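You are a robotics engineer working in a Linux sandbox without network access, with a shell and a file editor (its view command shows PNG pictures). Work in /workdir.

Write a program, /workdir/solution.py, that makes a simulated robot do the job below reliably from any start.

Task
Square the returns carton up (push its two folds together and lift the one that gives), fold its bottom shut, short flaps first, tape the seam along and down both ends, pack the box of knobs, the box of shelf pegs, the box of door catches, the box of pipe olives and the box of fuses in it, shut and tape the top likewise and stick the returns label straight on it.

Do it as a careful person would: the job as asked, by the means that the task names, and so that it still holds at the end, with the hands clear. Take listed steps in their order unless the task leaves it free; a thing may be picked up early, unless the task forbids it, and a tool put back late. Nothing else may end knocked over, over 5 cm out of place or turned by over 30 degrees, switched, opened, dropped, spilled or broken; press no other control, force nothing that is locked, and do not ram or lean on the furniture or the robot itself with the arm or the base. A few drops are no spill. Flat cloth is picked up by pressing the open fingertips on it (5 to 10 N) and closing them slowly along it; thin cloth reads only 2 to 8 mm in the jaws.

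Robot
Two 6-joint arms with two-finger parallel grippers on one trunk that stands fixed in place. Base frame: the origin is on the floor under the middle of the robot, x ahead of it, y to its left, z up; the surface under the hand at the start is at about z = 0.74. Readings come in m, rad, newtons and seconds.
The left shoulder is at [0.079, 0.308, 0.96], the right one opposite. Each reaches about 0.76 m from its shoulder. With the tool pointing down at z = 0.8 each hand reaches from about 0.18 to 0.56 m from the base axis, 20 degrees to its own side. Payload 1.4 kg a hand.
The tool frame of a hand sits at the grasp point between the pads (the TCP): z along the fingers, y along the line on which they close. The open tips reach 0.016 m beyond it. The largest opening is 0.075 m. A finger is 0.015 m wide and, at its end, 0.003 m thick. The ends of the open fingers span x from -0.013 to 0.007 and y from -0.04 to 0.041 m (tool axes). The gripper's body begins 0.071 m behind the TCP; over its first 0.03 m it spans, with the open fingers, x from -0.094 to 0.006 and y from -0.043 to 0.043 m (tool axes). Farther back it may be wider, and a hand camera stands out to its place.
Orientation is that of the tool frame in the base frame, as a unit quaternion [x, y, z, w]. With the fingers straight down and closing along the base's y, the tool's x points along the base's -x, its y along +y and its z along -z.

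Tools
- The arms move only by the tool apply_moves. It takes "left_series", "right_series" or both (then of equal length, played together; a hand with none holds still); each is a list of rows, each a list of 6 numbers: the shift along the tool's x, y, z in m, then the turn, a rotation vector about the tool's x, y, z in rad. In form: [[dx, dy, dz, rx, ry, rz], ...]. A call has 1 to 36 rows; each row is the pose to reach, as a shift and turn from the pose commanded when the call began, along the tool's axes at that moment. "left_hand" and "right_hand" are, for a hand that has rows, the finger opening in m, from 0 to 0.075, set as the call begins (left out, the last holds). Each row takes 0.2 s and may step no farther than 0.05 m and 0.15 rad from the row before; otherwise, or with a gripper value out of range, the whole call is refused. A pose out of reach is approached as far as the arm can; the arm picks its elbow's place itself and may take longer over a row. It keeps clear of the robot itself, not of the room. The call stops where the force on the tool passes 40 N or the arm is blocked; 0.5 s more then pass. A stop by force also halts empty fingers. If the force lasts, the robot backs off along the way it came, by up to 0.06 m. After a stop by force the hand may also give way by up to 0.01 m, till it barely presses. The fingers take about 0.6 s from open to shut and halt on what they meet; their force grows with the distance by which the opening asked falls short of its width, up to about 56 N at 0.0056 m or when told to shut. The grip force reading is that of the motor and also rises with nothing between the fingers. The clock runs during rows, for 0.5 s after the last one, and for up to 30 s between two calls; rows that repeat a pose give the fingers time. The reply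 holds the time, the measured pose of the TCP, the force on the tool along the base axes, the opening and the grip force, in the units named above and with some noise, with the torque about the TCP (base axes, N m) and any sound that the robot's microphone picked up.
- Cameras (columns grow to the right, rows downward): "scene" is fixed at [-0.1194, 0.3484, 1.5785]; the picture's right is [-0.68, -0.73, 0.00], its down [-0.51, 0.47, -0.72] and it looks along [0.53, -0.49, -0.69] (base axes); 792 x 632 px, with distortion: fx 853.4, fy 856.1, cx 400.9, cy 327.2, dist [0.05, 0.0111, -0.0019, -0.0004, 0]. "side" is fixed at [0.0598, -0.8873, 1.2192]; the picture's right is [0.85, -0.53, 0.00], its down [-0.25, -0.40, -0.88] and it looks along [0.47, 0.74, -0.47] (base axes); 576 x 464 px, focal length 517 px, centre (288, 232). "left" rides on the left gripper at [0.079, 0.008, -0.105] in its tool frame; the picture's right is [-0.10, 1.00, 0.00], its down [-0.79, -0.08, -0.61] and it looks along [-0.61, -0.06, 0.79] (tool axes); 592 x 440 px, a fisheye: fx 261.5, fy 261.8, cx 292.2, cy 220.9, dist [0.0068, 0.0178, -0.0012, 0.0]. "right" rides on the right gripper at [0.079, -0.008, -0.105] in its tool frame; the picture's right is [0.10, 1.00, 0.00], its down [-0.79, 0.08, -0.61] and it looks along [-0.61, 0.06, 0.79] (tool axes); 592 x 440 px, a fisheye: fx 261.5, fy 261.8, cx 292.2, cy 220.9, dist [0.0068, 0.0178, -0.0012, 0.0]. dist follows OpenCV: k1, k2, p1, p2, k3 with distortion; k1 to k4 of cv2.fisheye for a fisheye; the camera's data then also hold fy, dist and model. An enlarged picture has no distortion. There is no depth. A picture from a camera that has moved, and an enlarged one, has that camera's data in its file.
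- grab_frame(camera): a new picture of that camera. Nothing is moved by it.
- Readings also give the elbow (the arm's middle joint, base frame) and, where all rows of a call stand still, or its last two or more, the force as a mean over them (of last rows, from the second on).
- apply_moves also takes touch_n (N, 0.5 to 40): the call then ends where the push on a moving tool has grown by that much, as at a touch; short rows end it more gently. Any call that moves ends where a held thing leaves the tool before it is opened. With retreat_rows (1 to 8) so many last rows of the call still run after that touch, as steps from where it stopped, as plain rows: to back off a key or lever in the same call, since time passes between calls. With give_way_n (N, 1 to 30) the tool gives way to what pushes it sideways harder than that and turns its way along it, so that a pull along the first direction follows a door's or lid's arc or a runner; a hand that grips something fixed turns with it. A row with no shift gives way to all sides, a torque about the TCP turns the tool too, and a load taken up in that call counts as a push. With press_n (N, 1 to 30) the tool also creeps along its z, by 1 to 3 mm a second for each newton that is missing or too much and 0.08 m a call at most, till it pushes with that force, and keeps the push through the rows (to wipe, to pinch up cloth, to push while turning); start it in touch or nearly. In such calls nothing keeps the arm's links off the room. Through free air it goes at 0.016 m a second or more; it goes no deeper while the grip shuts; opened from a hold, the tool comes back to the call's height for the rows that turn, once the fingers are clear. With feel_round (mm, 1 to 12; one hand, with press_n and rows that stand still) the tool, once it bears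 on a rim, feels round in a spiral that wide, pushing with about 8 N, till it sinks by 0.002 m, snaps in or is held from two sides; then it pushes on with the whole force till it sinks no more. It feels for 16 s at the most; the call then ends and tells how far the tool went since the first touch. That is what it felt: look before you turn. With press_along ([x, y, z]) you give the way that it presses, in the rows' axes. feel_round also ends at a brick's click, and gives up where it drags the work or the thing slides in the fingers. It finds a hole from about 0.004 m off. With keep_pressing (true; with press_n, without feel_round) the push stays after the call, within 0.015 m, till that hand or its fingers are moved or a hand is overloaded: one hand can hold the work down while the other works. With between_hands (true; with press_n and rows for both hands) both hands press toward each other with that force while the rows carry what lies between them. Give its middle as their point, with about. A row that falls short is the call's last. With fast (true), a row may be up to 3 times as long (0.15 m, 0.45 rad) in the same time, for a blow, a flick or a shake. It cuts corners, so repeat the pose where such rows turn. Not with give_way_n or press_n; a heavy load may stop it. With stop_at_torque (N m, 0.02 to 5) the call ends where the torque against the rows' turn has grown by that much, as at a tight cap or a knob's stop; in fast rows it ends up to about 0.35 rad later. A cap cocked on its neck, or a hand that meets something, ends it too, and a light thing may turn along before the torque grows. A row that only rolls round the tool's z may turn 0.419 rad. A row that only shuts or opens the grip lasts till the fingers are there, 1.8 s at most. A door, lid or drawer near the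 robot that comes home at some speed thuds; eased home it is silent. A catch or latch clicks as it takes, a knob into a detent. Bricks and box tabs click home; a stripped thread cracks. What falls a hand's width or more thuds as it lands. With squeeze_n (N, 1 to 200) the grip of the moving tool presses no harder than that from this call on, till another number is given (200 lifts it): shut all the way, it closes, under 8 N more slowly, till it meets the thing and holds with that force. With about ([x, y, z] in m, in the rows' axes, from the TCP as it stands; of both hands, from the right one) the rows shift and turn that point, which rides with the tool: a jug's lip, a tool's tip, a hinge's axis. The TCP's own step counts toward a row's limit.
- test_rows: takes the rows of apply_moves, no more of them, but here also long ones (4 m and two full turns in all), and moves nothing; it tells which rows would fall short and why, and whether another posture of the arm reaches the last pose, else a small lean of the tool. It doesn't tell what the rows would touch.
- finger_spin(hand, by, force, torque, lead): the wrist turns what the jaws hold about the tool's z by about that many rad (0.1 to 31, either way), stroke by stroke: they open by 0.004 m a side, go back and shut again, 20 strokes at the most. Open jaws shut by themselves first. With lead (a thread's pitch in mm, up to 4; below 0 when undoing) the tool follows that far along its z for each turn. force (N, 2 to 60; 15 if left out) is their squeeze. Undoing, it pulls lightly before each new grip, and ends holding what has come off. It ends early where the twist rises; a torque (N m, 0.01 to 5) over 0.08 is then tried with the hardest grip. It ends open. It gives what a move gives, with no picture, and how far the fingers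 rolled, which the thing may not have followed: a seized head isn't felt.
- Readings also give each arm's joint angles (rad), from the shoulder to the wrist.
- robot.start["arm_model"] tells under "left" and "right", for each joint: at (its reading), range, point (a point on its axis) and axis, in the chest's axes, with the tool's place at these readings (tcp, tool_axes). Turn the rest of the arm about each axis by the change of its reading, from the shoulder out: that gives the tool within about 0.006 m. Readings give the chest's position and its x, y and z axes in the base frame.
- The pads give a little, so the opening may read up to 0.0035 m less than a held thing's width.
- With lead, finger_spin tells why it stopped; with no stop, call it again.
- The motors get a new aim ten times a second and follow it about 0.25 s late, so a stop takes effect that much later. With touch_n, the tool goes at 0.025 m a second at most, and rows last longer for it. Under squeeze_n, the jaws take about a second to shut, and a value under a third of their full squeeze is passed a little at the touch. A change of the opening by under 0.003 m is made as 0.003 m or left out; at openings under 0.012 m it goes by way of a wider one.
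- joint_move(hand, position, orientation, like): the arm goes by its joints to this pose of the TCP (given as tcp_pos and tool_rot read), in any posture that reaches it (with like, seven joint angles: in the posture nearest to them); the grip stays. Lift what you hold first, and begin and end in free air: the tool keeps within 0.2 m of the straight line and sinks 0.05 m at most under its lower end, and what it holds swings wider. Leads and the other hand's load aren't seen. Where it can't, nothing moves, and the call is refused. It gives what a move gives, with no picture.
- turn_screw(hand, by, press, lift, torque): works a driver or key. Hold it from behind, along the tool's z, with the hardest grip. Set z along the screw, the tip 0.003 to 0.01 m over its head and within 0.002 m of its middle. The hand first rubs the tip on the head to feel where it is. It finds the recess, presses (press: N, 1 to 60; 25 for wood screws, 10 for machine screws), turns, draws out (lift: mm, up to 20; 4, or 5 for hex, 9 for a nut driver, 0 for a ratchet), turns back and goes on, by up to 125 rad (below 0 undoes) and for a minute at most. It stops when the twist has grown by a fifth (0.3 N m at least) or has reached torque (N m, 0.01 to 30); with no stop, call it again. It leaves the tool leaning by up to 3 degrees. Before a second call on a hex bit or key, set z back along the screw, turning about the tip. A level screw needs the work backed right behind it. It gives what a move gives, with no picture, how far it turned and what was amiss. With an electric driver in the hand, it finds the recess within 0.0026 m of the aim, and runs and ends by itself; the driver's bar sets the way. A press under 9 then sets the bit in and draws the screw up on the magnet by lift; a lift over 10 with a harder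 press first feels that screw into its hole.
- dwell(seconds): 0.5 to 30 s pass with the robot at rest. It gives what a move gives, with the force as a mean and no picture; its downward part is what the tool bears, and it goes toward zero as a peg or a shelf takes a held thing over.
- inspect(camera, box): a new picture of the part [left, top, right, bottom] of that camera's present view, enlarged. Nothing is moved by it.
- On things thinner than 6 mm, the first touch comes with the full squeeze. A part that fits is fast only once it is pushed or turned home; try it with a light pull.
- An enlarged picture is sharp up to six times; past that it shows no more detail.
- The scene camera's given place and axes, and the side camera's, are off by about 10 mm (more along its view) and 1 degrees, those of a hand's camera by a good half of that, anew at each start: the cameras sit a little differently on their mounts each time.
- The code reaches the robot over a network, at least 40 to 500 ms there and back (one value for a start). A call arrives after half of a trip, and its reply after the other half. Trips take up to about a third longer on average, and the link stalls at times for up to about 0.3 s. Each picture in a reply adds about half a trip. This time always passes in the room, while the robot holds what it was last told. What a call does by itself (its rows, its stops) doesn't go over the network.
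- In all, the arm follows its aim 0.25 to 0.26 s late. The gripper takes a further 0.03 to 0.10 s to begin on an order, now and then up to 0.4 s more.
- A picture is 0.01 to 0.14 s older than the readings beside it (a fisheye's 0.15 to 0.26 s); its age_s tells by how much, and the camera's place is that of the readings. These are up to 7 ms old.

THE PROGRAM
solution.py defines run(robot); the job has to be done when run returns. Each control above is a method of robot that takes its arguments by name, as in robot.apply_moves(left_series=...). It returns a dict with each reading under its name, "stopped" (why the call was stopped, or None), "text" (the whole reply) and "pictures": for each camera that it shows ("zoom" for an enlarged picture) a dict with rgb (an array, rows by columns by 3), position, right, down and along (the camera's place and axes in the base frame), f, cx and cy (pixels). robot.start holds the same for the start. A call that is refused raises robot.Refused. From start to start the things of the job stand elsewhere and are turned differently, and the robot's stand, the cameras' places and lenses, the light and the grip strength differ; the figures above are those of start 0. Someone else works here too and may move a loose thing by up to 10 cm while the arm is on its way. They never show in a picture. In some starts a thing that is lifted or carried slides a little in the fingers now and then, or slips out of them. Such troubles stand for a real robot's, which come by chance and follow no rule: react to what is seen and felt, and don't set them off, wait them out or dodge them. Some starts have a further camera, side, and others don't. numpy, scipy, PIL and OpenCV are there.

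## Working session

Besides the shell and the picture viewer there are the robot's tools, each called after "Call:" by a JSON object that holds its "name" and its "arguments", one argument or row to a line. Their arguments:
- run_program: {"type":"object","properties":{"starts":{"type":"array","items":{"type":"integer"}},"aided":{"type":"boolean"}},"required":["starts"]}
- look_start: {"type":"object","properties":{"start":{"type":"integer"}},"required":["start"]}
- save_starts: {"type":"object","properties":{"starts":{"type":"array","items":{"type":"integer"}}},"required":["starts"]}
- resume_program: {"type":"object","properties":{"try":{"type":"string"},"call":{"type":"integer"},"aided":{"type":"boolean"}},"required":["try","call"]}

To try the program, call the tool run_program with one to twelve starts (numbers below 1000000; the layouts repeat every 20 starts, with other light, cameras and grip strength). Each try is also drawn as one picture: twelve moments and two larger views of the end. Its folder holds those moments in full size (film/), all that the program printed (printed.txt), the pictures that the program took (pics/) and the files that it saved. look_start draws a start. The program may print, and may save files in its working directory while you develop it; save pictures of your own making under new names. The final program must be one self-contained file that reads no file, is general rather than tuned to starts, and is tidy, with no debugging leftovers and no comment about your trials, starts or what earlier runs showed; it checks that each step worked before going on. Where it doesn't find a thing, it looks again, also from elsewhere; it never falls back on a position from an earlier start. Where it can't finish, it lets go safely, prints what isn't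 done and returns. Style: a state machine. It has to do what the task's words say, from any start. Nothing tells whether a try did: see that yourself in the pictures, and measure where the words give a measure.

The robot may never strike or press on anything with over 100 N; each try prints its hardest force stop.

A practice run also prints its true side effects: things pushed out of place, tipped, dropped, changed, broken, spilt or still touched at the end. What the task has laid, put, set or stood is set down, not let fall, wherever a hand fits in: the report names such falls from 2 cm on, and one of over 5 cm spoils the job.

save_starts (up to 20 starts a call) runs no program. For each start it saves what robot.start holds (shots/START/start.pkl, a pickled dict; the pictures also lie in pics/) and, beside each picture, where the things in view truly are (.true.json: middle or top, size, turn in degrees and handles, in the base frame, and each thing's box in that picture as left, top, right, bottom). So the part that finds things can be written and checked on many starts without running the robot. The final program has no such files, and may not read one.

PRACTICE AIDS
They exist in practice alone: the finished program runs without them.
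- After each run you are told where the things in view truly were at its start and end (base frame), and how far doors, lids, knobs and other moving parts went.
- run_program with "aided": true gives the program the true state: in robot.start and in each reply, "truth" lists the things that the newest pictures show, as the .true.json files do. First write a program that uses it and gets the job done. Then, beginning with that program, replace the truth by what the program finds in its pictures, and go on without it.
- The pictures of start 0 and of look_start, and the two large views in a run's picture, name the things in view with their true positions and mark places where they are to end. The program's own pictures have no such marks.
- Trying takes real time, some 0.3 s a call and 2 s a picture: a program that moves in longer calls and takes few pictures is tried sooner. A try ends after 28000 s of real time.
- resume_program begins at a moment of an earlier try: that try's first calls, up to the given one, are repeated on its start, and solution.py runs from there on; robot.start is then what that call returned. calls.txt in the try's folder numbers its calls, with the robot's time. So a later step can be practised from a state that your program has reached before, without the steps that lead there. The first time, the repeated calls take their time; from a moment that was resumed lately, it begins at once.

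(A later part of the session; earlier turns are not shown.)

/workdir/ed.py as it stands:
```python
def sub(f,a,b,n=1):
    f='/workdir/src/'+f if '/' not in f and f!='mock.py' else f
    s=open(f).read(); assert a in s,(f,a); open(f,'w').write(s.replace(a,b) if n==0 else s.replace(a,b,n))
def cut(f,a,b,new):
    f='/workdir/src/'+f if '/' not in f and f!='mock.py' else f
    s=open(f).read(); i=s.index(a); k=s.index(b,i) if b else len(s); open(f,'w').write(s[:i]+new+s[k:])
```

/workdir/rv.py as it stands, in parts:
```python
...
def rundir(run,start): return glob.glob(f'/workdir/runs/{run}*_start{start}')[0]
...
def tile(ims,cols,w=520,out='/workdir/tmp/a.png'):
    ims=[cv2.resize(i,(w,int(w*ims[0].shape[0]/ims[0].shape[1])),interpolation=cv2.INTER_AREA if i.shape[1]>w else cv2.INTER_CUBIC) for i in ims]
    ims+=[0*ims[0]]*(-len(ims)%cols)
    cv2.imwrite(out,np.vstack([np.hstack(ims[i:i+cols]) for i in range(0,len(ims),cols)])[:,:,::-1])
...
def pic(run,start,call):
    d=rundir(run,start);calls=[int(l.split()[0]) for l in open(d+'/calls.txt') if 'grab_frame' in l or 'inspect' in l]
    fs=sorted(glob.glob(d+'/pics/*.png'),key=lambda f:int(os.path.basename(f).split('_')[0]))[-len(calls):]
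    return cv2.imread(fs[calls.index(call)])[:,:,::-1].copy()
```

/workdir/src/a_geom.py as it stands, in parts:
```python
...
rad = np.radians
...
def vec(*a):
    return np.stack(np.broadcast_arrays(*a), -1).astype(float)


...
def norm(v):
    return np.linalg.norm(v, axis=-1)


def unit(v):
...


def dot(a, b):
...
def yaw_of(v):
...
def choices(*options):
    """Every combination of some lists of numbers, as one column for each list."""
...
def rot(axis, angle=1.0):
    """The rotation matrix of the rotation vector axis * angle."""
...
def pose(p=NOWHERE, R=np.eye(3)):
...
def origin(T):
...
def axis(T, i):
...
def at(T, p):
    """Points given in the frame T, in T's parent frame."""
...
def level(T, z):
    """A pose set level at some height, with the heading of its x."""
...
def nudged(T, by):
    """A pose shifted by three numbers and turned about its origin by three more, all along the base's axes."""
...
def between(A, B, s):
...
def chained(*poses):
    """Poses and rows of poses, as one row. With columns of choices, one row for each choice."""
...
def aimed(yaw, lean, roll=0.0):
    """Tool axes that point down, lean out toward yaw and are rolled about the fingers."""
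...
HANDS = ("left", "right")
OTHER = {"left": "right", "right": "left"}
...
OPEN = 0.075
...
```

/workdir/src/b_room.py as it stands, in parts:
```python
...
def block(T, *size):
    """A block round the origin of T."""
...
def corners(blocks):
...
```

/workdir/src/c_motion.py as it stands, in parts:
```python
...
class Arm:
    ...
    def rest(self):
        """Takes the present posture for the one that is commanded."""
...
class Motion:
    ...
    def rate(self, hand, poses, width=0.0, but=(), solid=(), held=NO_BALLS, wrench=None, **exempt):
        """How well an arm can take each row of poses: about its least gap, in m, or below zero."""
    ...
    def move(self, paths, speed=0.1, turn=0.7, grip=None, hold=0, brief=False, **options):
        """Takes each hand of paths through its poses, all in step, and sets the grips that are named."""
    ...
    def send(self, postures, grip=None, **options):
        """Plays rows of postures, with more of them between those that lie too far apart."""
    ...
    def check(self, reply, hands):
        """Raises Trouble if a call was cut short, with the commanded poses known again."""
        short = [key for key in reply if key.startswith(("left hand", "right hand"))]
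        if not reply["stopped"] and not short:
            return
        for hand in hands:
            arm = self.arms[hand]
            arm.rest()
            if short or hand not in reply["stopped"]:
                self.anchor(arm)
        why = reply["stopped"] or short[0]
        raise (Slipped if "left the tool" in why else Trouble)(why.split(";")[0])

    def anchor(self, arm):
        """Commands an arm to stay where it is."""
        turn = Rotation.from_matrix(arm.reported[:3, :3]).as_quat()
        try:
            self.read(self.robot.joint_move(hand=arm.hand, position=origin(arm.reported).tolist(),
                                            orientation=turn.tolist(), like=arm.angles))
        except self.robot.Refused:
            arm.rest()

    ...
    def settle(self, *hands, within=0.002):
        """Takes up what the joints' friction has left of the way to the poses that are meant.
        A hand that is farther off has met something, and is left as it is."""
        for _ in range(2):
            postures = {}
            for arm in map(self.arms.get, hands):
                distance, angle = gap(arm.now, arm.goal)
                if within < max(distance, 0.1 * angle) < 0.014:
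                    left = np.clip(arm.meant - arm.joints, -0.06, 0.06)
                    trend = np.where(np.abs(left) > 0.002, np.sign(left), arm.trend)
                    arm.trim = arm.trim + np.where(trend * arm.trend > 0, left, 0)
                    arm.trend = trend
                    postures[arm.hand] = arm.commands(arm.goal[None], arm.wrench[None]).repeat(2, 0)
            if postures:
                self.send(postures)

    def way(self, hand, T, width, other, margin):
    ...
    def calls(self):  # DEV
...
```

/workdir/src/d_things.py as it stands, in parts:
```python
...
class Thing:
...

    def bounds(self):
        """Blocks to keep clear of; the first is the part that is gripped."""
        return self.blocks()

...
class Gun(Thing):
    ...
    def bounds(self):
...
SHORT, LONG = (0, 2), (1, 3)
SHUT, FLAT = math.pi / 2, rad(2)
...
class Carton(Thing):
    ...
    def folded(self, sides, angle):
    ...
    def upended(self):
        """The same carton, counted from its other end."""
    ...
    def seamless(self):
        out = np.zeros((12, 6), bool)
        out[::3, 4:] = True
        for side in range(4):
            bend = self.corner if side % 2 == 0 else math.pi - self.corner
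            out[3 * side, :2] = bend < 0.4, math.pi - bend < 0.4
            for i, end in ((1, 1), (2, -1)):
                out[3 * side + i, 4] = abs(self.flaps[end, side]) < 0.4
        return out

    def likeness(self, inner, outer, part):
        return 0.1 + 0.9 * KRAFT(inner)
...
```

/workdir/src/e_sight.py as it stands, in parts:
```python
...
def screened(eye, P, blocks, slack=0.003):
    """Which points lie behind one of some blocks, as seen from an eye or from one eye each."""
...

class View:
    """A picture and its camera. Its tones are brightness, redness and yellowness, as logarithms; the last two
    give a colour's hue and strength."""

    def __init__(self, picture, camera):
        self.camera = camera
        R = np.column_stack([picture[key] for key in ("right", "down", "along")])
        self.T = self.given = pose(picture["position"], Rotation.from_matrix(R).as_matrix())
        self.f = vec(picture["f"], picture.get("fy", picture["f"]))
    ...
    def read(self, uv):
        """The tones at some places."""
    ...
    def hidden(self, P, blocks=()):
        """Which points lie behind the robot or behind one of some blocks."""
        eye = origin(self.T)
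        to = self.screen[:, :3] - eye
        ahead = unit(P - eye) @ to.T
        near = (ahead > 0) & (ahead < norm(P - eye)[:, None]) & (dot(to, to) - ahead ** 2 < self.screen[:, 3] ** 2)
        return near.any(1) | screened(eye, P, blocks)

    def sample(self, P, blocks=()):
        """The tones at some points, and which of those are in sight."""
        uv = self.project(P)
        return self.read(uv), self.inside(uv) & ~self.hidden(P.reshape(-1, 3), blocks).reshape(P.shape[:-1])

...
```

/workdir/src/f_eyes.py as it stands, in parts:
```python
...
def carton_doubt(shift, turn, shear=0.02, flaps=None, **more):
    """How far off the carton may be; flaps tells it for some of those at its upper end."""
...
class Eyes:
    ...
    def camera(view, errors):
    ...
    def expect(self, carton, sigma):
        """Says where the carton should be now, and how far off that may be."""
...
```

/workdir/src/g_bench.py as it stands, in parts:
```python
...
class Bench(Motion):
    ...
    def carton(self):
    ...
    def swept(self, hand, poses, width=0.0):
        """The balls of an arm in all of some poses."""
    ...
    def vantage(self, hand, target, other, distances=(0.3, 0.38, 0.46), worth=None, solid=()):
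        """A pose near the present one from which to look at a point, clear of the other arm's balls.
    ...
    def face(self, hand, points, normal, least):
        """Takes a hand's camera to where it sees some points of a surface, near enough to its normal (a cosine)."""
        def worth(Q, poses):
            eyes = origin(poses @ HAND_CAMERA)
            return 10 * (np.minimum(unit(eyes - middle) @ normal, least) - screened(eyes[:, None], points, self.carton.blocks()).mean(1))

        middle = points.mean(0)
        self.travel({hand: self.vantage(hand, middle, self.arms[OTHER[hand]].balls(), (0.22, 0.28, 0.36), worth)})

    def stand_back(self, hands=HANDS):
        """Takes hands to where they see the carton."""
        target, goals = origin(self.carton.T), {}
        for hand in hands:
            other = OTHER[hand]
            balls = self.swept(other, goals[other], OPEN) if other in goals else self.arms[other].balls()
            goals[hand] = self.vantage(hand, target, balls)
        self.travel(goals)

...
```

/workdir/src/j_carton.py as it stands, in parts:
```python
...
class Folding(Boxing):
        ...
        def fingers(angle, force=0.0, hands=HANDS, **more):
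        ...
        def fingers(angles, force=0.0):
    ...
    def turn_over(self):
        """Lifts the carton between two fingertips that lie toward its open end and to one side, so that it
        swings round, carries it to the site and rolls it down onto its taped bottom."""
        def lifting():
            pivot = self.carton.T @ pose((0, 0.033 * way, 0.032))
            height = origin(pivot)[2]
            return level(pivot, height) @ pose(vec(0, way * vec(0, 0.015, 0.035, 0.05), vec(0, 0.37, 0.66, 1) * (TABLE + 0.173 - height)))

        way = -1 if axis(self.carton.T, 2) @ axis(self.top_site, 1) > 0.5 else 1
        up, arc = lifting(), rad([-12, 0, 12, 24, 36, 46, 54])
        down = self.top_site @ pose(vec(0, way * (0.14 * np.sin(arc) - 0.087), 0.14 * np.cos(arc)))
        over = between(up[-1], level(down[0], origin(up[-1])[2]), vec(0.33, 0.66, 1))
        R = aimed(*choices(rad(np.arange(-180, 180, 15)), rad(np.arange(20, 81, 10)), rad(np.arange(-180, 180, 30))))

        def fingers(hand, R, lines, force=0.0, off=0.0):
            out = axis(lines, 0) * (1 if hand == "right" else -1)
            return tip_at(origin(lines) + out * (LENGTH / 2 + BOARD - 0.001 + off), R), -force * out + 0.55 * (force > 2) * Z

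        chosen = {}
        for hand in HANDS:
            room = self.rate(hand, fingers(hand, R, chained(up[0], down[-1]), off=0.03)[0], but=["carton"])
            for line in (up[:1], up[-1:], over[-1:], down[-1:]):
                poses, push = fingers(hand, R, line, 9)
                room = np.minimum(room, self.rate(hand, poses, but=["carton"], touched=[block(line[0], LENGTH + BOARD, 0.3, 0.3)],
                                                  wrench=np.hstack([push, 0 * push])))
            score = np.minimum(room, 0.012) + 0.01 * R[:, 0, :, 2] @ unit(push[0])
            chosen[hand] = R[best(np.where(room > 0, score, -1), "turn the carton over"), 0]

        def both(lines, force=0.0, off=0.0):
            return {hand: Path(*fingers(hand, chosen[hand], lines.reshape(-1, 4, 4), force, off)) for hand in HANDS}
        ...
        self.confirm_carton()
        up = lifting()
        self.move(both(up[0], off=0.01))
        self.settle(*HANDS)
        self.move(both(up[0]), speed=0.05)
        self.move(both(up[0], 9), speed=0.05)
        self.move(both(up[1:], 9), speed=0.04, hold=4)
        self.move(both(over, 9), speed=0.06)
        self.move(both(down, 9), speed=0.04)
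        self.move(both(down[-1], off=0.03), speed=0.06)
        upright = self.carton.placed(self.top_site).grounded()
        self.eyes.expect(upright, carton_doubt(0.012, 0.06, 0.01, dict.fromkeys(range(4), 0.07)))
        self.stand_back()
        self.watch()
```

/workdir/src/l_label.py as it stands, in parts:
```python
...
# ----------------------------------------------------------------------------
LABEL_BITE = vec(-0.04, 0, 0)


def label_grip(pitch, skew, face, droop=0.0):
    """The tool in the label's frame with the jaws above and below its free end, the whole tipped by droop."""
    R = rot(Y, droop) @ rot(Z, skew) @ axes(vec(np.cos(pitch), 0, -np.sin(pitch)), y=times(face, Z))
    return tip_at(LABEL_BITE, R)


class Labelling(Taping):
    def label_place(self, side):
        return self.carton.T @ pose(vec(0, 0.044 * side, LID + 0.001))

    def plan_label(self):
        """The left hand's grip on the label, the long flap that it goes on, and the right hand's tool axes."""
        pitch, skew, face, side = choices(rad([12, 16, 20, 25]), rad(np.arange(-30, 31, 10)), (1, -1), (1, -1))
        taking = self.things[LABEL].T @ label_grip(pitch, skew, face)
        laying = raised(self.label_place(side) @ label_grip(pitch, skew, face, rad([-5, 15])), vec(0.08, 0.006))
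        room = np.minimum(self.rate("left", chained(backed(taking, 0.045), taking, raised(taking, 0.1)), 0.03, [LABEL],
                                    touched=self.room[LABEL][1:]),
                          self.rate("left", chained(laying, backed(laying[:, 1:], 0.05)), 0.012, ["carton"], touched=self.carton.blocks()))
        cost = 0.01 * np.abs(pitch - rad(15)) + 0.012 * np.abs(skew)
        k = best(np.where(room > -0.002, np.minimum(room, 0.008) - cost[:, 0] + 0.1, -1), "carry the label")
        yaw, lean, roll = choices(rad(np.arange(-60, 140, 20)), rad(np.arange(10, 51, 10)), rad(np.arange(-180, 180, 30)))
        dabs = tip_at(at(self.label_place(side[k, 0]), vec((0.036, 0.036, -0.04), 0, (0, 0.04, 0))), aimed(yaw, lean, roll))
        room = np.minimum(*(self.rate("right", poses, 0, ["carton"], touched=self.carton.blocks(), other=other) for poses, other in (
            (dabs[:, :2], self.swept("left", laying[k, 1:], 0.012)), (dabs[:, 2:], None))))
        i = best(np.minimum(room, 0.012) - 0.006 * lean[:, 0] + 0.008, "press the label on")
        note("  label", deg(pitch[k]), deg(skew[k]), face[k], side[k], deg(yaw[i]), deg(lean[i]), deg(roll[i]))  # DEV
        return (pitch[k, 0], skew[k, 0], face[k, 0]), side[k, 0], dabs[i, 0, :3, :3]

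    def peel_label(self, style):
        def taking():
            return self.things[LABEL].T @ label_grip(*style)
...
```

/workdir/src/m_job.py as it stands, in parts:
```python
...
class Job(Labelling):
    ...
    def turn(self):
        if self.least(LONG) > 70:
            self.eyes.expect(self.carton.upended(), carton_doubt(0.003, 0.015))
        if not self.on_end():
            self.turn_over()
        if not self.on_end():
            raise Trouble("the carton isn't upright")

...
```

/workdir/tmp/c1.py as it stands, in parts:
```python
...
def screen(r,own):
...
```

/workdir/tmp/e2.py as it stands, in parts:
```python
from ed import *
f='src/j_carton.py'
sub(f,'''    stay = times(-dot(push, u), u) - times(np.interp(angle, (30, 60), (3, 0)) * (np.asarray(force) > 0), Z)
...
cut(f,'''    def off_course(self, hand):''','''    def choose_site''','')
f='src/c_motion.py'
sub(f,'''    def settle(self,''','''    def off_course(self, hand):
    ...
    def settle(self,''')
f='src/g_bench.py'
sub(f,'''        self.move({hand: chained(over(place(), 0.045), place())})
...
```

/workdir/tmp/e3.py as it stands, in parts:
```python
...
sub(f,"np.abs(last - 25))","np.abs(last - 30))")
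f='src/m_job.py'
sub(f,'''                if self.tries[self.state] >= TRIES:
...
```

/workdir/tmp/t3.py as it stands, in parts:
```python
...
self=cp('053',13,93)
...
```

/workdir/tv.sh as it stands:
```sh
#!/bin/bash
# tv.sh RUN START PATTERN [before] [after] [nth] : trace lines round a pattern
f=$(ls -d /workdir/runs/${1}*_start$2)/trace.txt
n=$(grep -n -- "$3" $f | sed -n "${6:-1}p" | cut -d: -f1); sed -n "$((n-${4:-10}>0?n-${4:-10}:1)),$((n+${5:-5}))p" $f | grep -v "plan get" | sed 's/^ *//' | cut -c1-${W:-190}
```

```bash
cd /workdir && W=170 ./tv.sh 058 27 "=== LABEL" 0 40 | cut -c1-150; ./py -c "
from rv import *
L=[int(l.split()[0]) for l in open(rundir('058',27)+'/calls.txt') if ('grab' in l or 'inspect' in l) and int(l.split()[0])>724]
print(L)
tile([cv2.resize(pic('058',27,c),(592,440)) for c in L[:9]],3,500)"
```

```text
=== LABEL call 721 t=1152.6 real 2906
see watch [724] sc+le+ri share 0.74 n 383 0.73/0.71/0.83 p [ 0.453 -0.144  0.793] wall [ 0.384 -0.197  0.794] yaw -53.7 up 1.00 corner 91 flaps [89, 8
plan carry the label: 0.1042 (21 of 112)
plan press the label on: 0.0190 (255 of 600)
label [25.] [-10.] [-1] [1] [-40.] [10.] [0.]
[725] t=1159.9 l p=[539,81,836] e=[3,-5,-6] a=1 F=[1,0,1] w=30
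see confirm label [727] sc+le share 1.00 n 77 1.00/1.00 p [0.63  0.104 0.815] yaw 20.4 TRUE [0.636, 0.101, 0.815] -70.0 0
[728] t=1161.9 l p=[553,72,818] e=[3,-5,-4] a=1 F=[-2,1,2] w=30
[729] t=1163.0 l p=[554,74,818] e=[4,-3,-4] a=0 F=[1,0,0] w=30
[730] t=1164.3 l p=[548,77,815] e=[-2,0,-6] a=1 F=[0,0,-2] w=30
[731] t=1165.9 l p=[577,85,822] e=[-1,-3,0] a=0 F=[-2,1,1] w=30
[732] t=1167.0 l p=[578,87,819] e=[0,-1,-3] a=0 F=[0,-1,1] w=30
[733] t=1168.2 l p=[578,87,819] e=[0,0,-3] a=0 F=[1,-2,0] w=30
[734] t=1170.5 l p=[581,87,833] e=[3,-1,11] a=2 F=[0,0,1] w=0
[735] t=1174.3 l p=[541,78,935] e=[0,4,-7] a=1 F=[0,1,-2] w=0
[736] t=1177.5 l p=[461,-76,929] e=[2,-4,-3] a=1 F=[-3,2,0] w=0
see watch [739] sc+le+ri share 0.73 n 459 0.67/0.75/0.94 p [ 0.453 -0.143  0.793] wall [ 0.384 -0.196  0.794] yaw -53.8 up 1.00 corner 91 flaps [88, 8
[740] t=1180.6 l p=[461,-76,910] e=[2,-5,-2] a=1 F=[0,-1,1] w=0
[741] t=1181.8 l p=[457,-72,901] e=[-1,0,-10] a=1 F=[3,-1,-1] w=0
[742] t=1183.0 l p=[457,-70,902] e=[-2,2,-10] a=1 F=[1,-1,-1] w=0
[743] t=1185.4 l p=[462,-76,868] e=[2,-2,6] a=1 F=[-3,2,2] w=0
[744] t=1188.8 r p=[506,-143,899] e=[-2,2,-2] a=1 F=[0,0,-1] w=0
[745] t=1190.8 r p=[506,-143,860] e=[-2,1,-1] a=0 F=[-5,-1,5] w=0
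[746] t=1192.3 l p=[463,-75,866] e=[2,-2,3] a=1 F=[-2,1,0] w=12
[747] t=1194.7 l p=[432,-36,862] e=[-2,0,-6] a=1 F=[1,-1,0] w=12
[748] t=1196.5 l p=[412,-8,927] e=[-1,0,-7] a=0 F=[2,-1,-1] w=12 r p=[507,-144,873] e=[-2,0,-4] a=0 F=[-2,0,-2] w=0
[749] t=1198.5 l p=[385,60,928] e=[4,-5,-8] a=1 F=[0,-1,-2] w=12
[750] t=1199.7 r p=[487,-115,873] e=[0,0,-3] a=0 F=[3,1,0] w=0
[751] t=1202.3 r p=[486,-116,874] e=[-1,0,-3] a=0 F=[2,2,0] w=0
[752] t=1205.4 r p=[463,-84,873] e=[-1,0,-4] a=1 F=[-2,-2,-1] w=0
[753] t=1206.8 r p=[463,-84,925] e=[0,0,-2] a=0 F=[-2,-2,-1] w=0
[754] t=1208.6 l p=[385,60,928] e=[4,-4,-7] a=1 F=[0,0,0] w=12 r p=[432,-197,967] e=[1,-1,-2] a=1 F=[4,0,0] w=0
see watch [757] sc+le+ri share 0.58 n 617 0.66/0.58/0.49 p [ 0.453 -0.143  0.793] wall [ 0.384 -0.196  0.794] yaw -53.7 up 1.00 corner 91 flaps [85, 8
see seek [758] sc+le+ri share 0.58 n 617 0.66/0.58/0.49 p [ 0.453 -0.143  0.793] wall [ 0.384 -0.196  0.794] yaw -53.7 up 1.00 corner 91 flaps [85, 89
see unfold [758] sc+le+ri share 0.68 n 402 0.83/0.57/0.70 p [ 0.453 -0.143  0.794] wall [ 0.383 -0.195  0.794] yaw -53.7 up 1.00 corner 90 flaps [92, 
see label [758] sc+le+ri share 1.00 n 93 1.00/1.00/1.00 p [ 0.493 -0.116  0.846] yaw -57.4 TRUE [0.495, -0.119, 0.845] -148.0 0
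label off [ 0.002  0.004 -0.001] -3.8
=== DONE call 758 t=1208.6 real 3081
[726, 727, 737, 738, 739, 755, 756, 757, 758]
```

View /workdir/tmp/a.png

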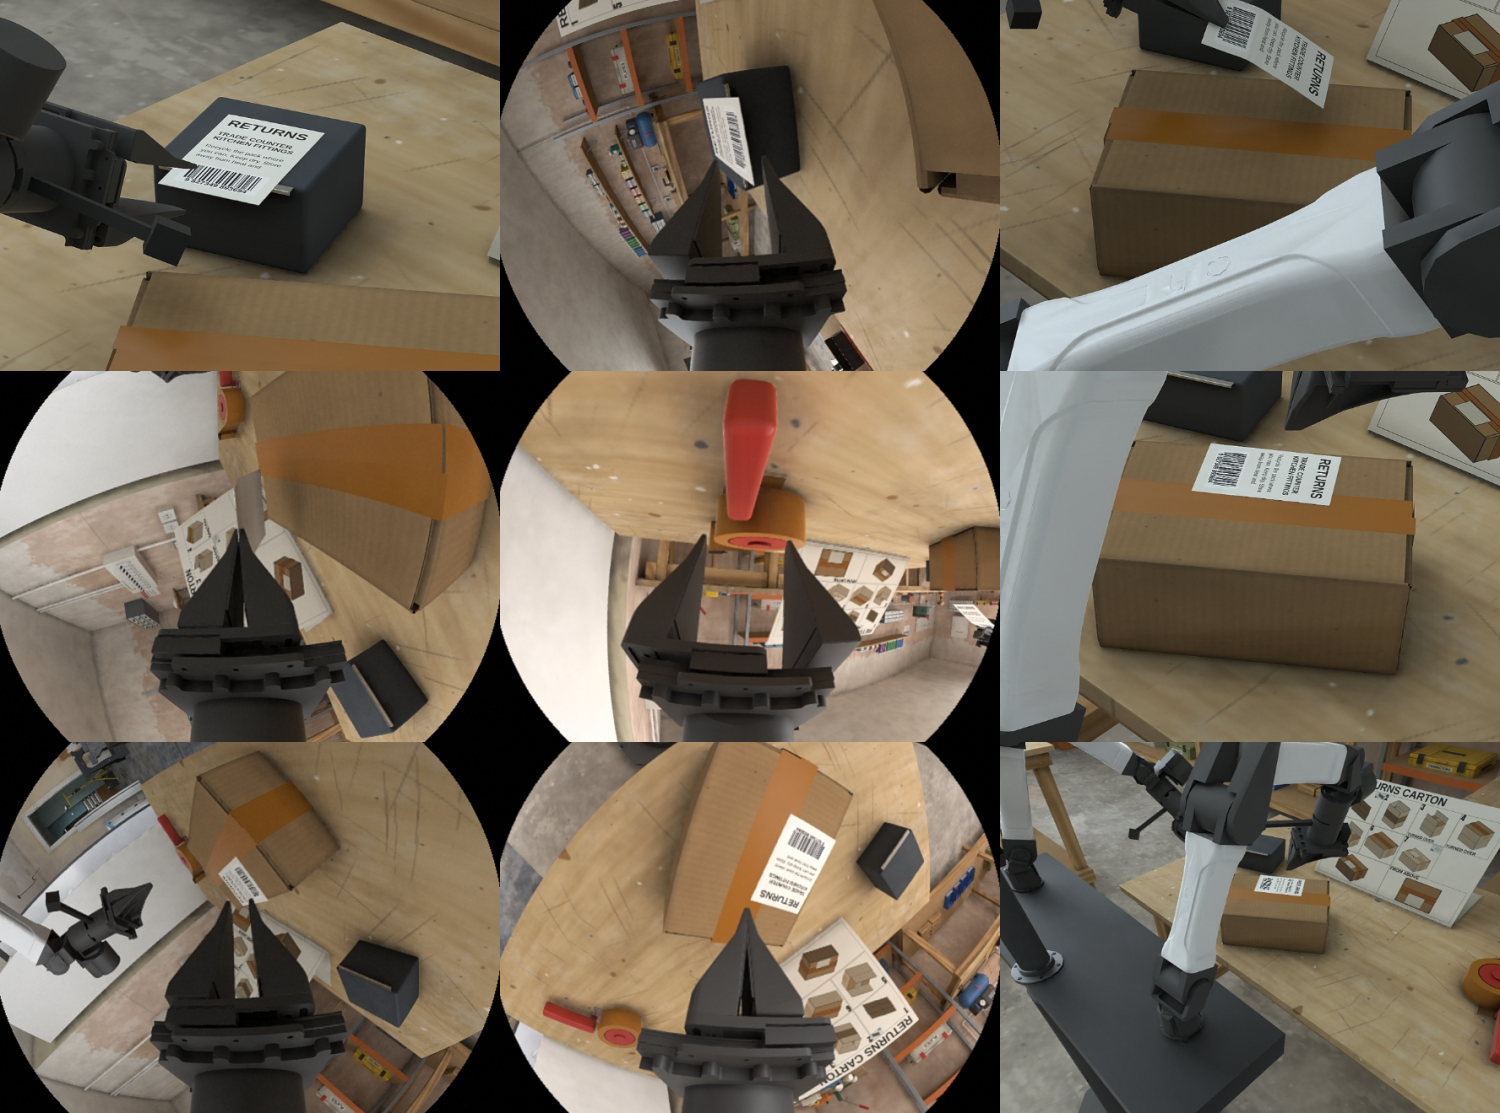

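```bash
cd /workdir && cp -r src bak/src_2000 && cat > tmp/e.py <<'EOF'
from ed import *
C='src/c_motion.py'
cut(C,"        for hand in hands:\n            arm = self.arms[hand]\n            arm.rest()","        why = reply","""        for hand in sorted(HANDS, key=lambda hand: hand in hands):
            self.anchor(self.arms[hand])
""")
sub(C,'''        """Commands an arm to stay where it is."""
''','''        """Commands an arm to stay where it is."""
        arm.rest()
''')
sub(C,'''        for _ in range(2):
            postures = {}''','''        for most in (0.014, 0.022, 0.022):
            postures = {}''')
sub(C,"if within < max(distance, 0.1 * angle) < 0.014:","if within < max(distance, 0.1 * angle) < most:")
sub(C,'''            if postures:
                self.send(postures)
''','''            if not postures:
                return
            self.send(postures)
            hands, within = list(postures), 1.4 * within
''')
D='src/d_things.py'
sub(D,'''                out[3 * side + i, 4] = abs(self.flaps[end, side]) < 0.4
''','''                out[3 * side + i, 4] = abs(self.flaps[end, side]) < 0.4
                if min(self.flaps[end, long] for long in LONG) > rad(70):
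                    out[3 * side + i, 5 if side in LONG else slice(None)] = True
''')
cut(D,'''    def bounds(self):
        return [self.blocks()[0], block(self.T @ pose((0.026''',"\n\n\n# ---","XX") if False else None
s=open(D).read()
s=s.rstrip('\n')+'''


LABEL_BITE = vec(-0.04, 0, 0)


class HeldLabel(Label):
    """The label in the fingers, as three leaves that droop one after the other."""

    def __init__(self, T, bends=rad([8, 5])):
        super().__init__()
        self.T, self.bends = T, bends

    def moved(self, by):
        return HeldLabel(nudged(self.T @ pose(LABEL_BITE), by) @ pose(-LABEL_BITE), self.bends + by[6:])

    def blocks(self):
        third = self.size[0] / 3
        leaves = [self.T @ pose(-third * X)]
        for bend in self.bends:
            leaves.append(leaves[-1] @ pose(third / 2 * X, rot(Y, bend)) @ pose(third / 2 * X))
        return [block(T, third, *self.size[1:]) for T in leaves]

    def seamless(self):
        out = np.zeros((3, 6), bool)
        out[1:, 0] = out[:2, 1] = True
        return out

    def flattened(self):
        """Its pose, if it is lowered onto something level with the fingers where they are."""
        R = rot(Z, yaw_of(axis(self.T, 1)) - math.pi / 2)
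        return pose(at(self.T, LABEL_BITE), R) @ pose(-LABEL_BITE)
'''
open(D,'w').write(s)
G='src/g_bench.py'
sub(G,'''        target, goals = origin(self.carton.T), {}
        for hand in hands:
            other = OTHER[hand]
            balls = self.swept(other, goals[other], OPEN) if other in goals else self.arms[other].balls()
            goals[hand] = self.vantage(hand, target, balls)
''','''        def worth(Q, poses):
            """The arm is not to hide the carton from the scene camera."""
            middles, radii = self.arms[hand].balls(Q)
            return -2.5 * behind(origin(self.eyes.fixed["scene"].T), points, middles, radii).mean(-1)

        target, points, goals = origin(self.carton.T), corners(self.carton.blocks()[1::3] + self.carton.blocks()[::3]), {}
        for hand in hands:
            other = OTHER[hand]
            balls = self.swept(other, goals[other], OPEN) if other in goals else self.arms[other].balls()
            goals[hand] = self.vantage(hand, target, balls, worth=worth)
''')
E='src/e_sight.py'
cut(E,"        eye = origin(self.T)\n        to = self.screen","    def sample(self",'''        return behind(origin(self.T), P, self.screen[:, :3], self.screen[:, 3]) | screened(origin(self.T), P, blocks)

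''')
sub(E,"class View:",'''def behind(eye, P, middles, radii):
    """Which points lie behind one of some balls, as an eye sees them."""
    to = middles - eye
    ahead = to @ unit(P - eye).T
    return ((ahead > 0) & (ahead < norm(P - eye)) & (ahead ** 2 > (dot(to, to) - radii ** 2)[..., None])).any(-2)


class View:''')
J='src/j_carton.py'
cut(J,"        up, arc = lifting()","        R = aimed(*choices(rad(np.arange(-180, 180, 15))",'''        up, arc = lifting(), rad([0, -15, -30, -15, 0, 14, 28, 42, 54])
        radius = np.append(0.152, np.full(len(arc) - 1, 0.14))
        down = self.top_site @ pose(vec(0, way * (radius * np.sin(arc) - 0.087) + 0.03 * (way > 0), radius * np.cos(arc)))
        over = between(up[-1], level(down[0], origin(up[-1])[2]), vec(0.5, 1))
        home = self.top_site @ pose((0, 0.033 * way, 0.082))
''')
sub(J,"room = self.rate(hand, fingers(hand, R, chained(up[0], down[-1]), off=0.03)[0], but=[\"carton\"])","room = self.rate(hand, fingers(hand, R, chained(up[0], home), off=0.03)[0], but=[\"carton\"])")
sub(J,"for line in (up[:1], up[-1:], over[-1:], down[-1:]):","for line in (up[:1], up[-1:], over[-1:], down[2:3], down[-1:]):")
sub(J,'''        self.move(both(down, 9), speed=0.04)
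        self.move(both(down[-1], off=0.03), speed=0.06)''','''        self.move(both(chained(down, home), 9), speed=0.045)
        self.move(both(home, off=0.03), speed=0.06)''')
M='src/m_job.py'
sub(M,"self.eyes.expect(self.carton.upended(), carton_doubt(0.003, 0.015))","self.eyes.expect(self.carton.folded(range(4), SHUT).upended(), carton_doubt(0.003, 0.015))")
EOF
./py tmp/e.py && sed -n '/def check(self/,/def grip/p' src/c_motion.py && cat ed.py && sed -n 8,20p src/e_sight.py
```

```text
    def check(self, reply, hands):
        """Raises Trouble if a call was cut short, with the commanded poses known again."""
        short = [key for key in reply if key.startswith(("left hand", "right hand"))]
        if not reply["stopped"] and not short:
            return
        for hand in sorted(HANDS, key=lambda hand: hand in hands):
            self.anchor(self.arms[hand])
        why = reply["stopped"] or short[0]
        raise (Slipped if "left the tool" in why else Trouble)(why.split(";")[0])

    def anchor(self, arm):
        """Commands an arm to stay where it is."""
        arm.rest()
        turn = Rotation.from_matrix(arm.reported[:3, :3]).as_quat()
        try:
            self.read(self.robot.joint_move(hand=arm.hand, position=origin(arm.reported).tolist(),
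                                            orientation=turn.tolist(), like=arm.angles))
        except self.robot.Refused:
            arm.rest()

    def grip(self, widths, hold=2, **options):
def sub(f,a,b,n=1):
    f='/workdir/src/'+f if '/' not in f and f!='mock.py' else f
    s=open(f).read(); assert a in s,(f,a); open(f,'w').write(s.replace(a,b) if n==0 else s.replace(a,b,n))
def cut(f,a,b,new):
    f='/workdir/src/'+f if '/' not in f and f!='mock.py' else f
    s=open(f).read(); i=s.index(a); k=s.index(b,i) if b else len(s); open(f,'w').write(s[:i]+new+s[k:])


def screened(eye, P, blocks, slack=0.003):
    """Which points lie behind one of some blocks, as seen from an eye or from one eye each."""
    far = norm(P - eye)
    out = np.zeros(far.shape, bool)
    for T, half in blocks:
        start, way = (eye - origin(T)) @ T[:3, :3], unit(P - eye) @ T[:3, :3] + 1e-12
        a, b = (-half - start) / way, (half - start) / way
        enter, leave = np.minimum(a, b).max(-1), np.maximum(a, b).min(-1)
        out |= (enter + 2e-4 < leave) & (enter > 0) & (enter < far - slack)
    return out
```

```bash
cd /workdir && ls && wc -l src/*.py
```

```text
__pycache__
allmock.sh
bak
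devlib.py
ed.py
exp
go.sh
last.sh
lib.py
m.py
mk.sh
mock.py
old
pics
py
runs
rv.py
see.sh
shots
solution.py
src
st.sh
start0
tmp
tools_montage.py
tr.sh
tv.sh
   303 src/a_geom.py
   112 src/b_room.py
   284 src/c_motion.py
   261 src/d_things.py
   252 src/e_sight.py
   188 src/f_eyes.py
   288 src/g_bench.py
   125 src/h_survey.py
   212 src/i_boxes.py
   470 src/j_carton.py
   271 src/k_tape.py
   100 src/l_label.py
   126 src/m_job.py
    79 src/z_dev.py
  3071 total
```

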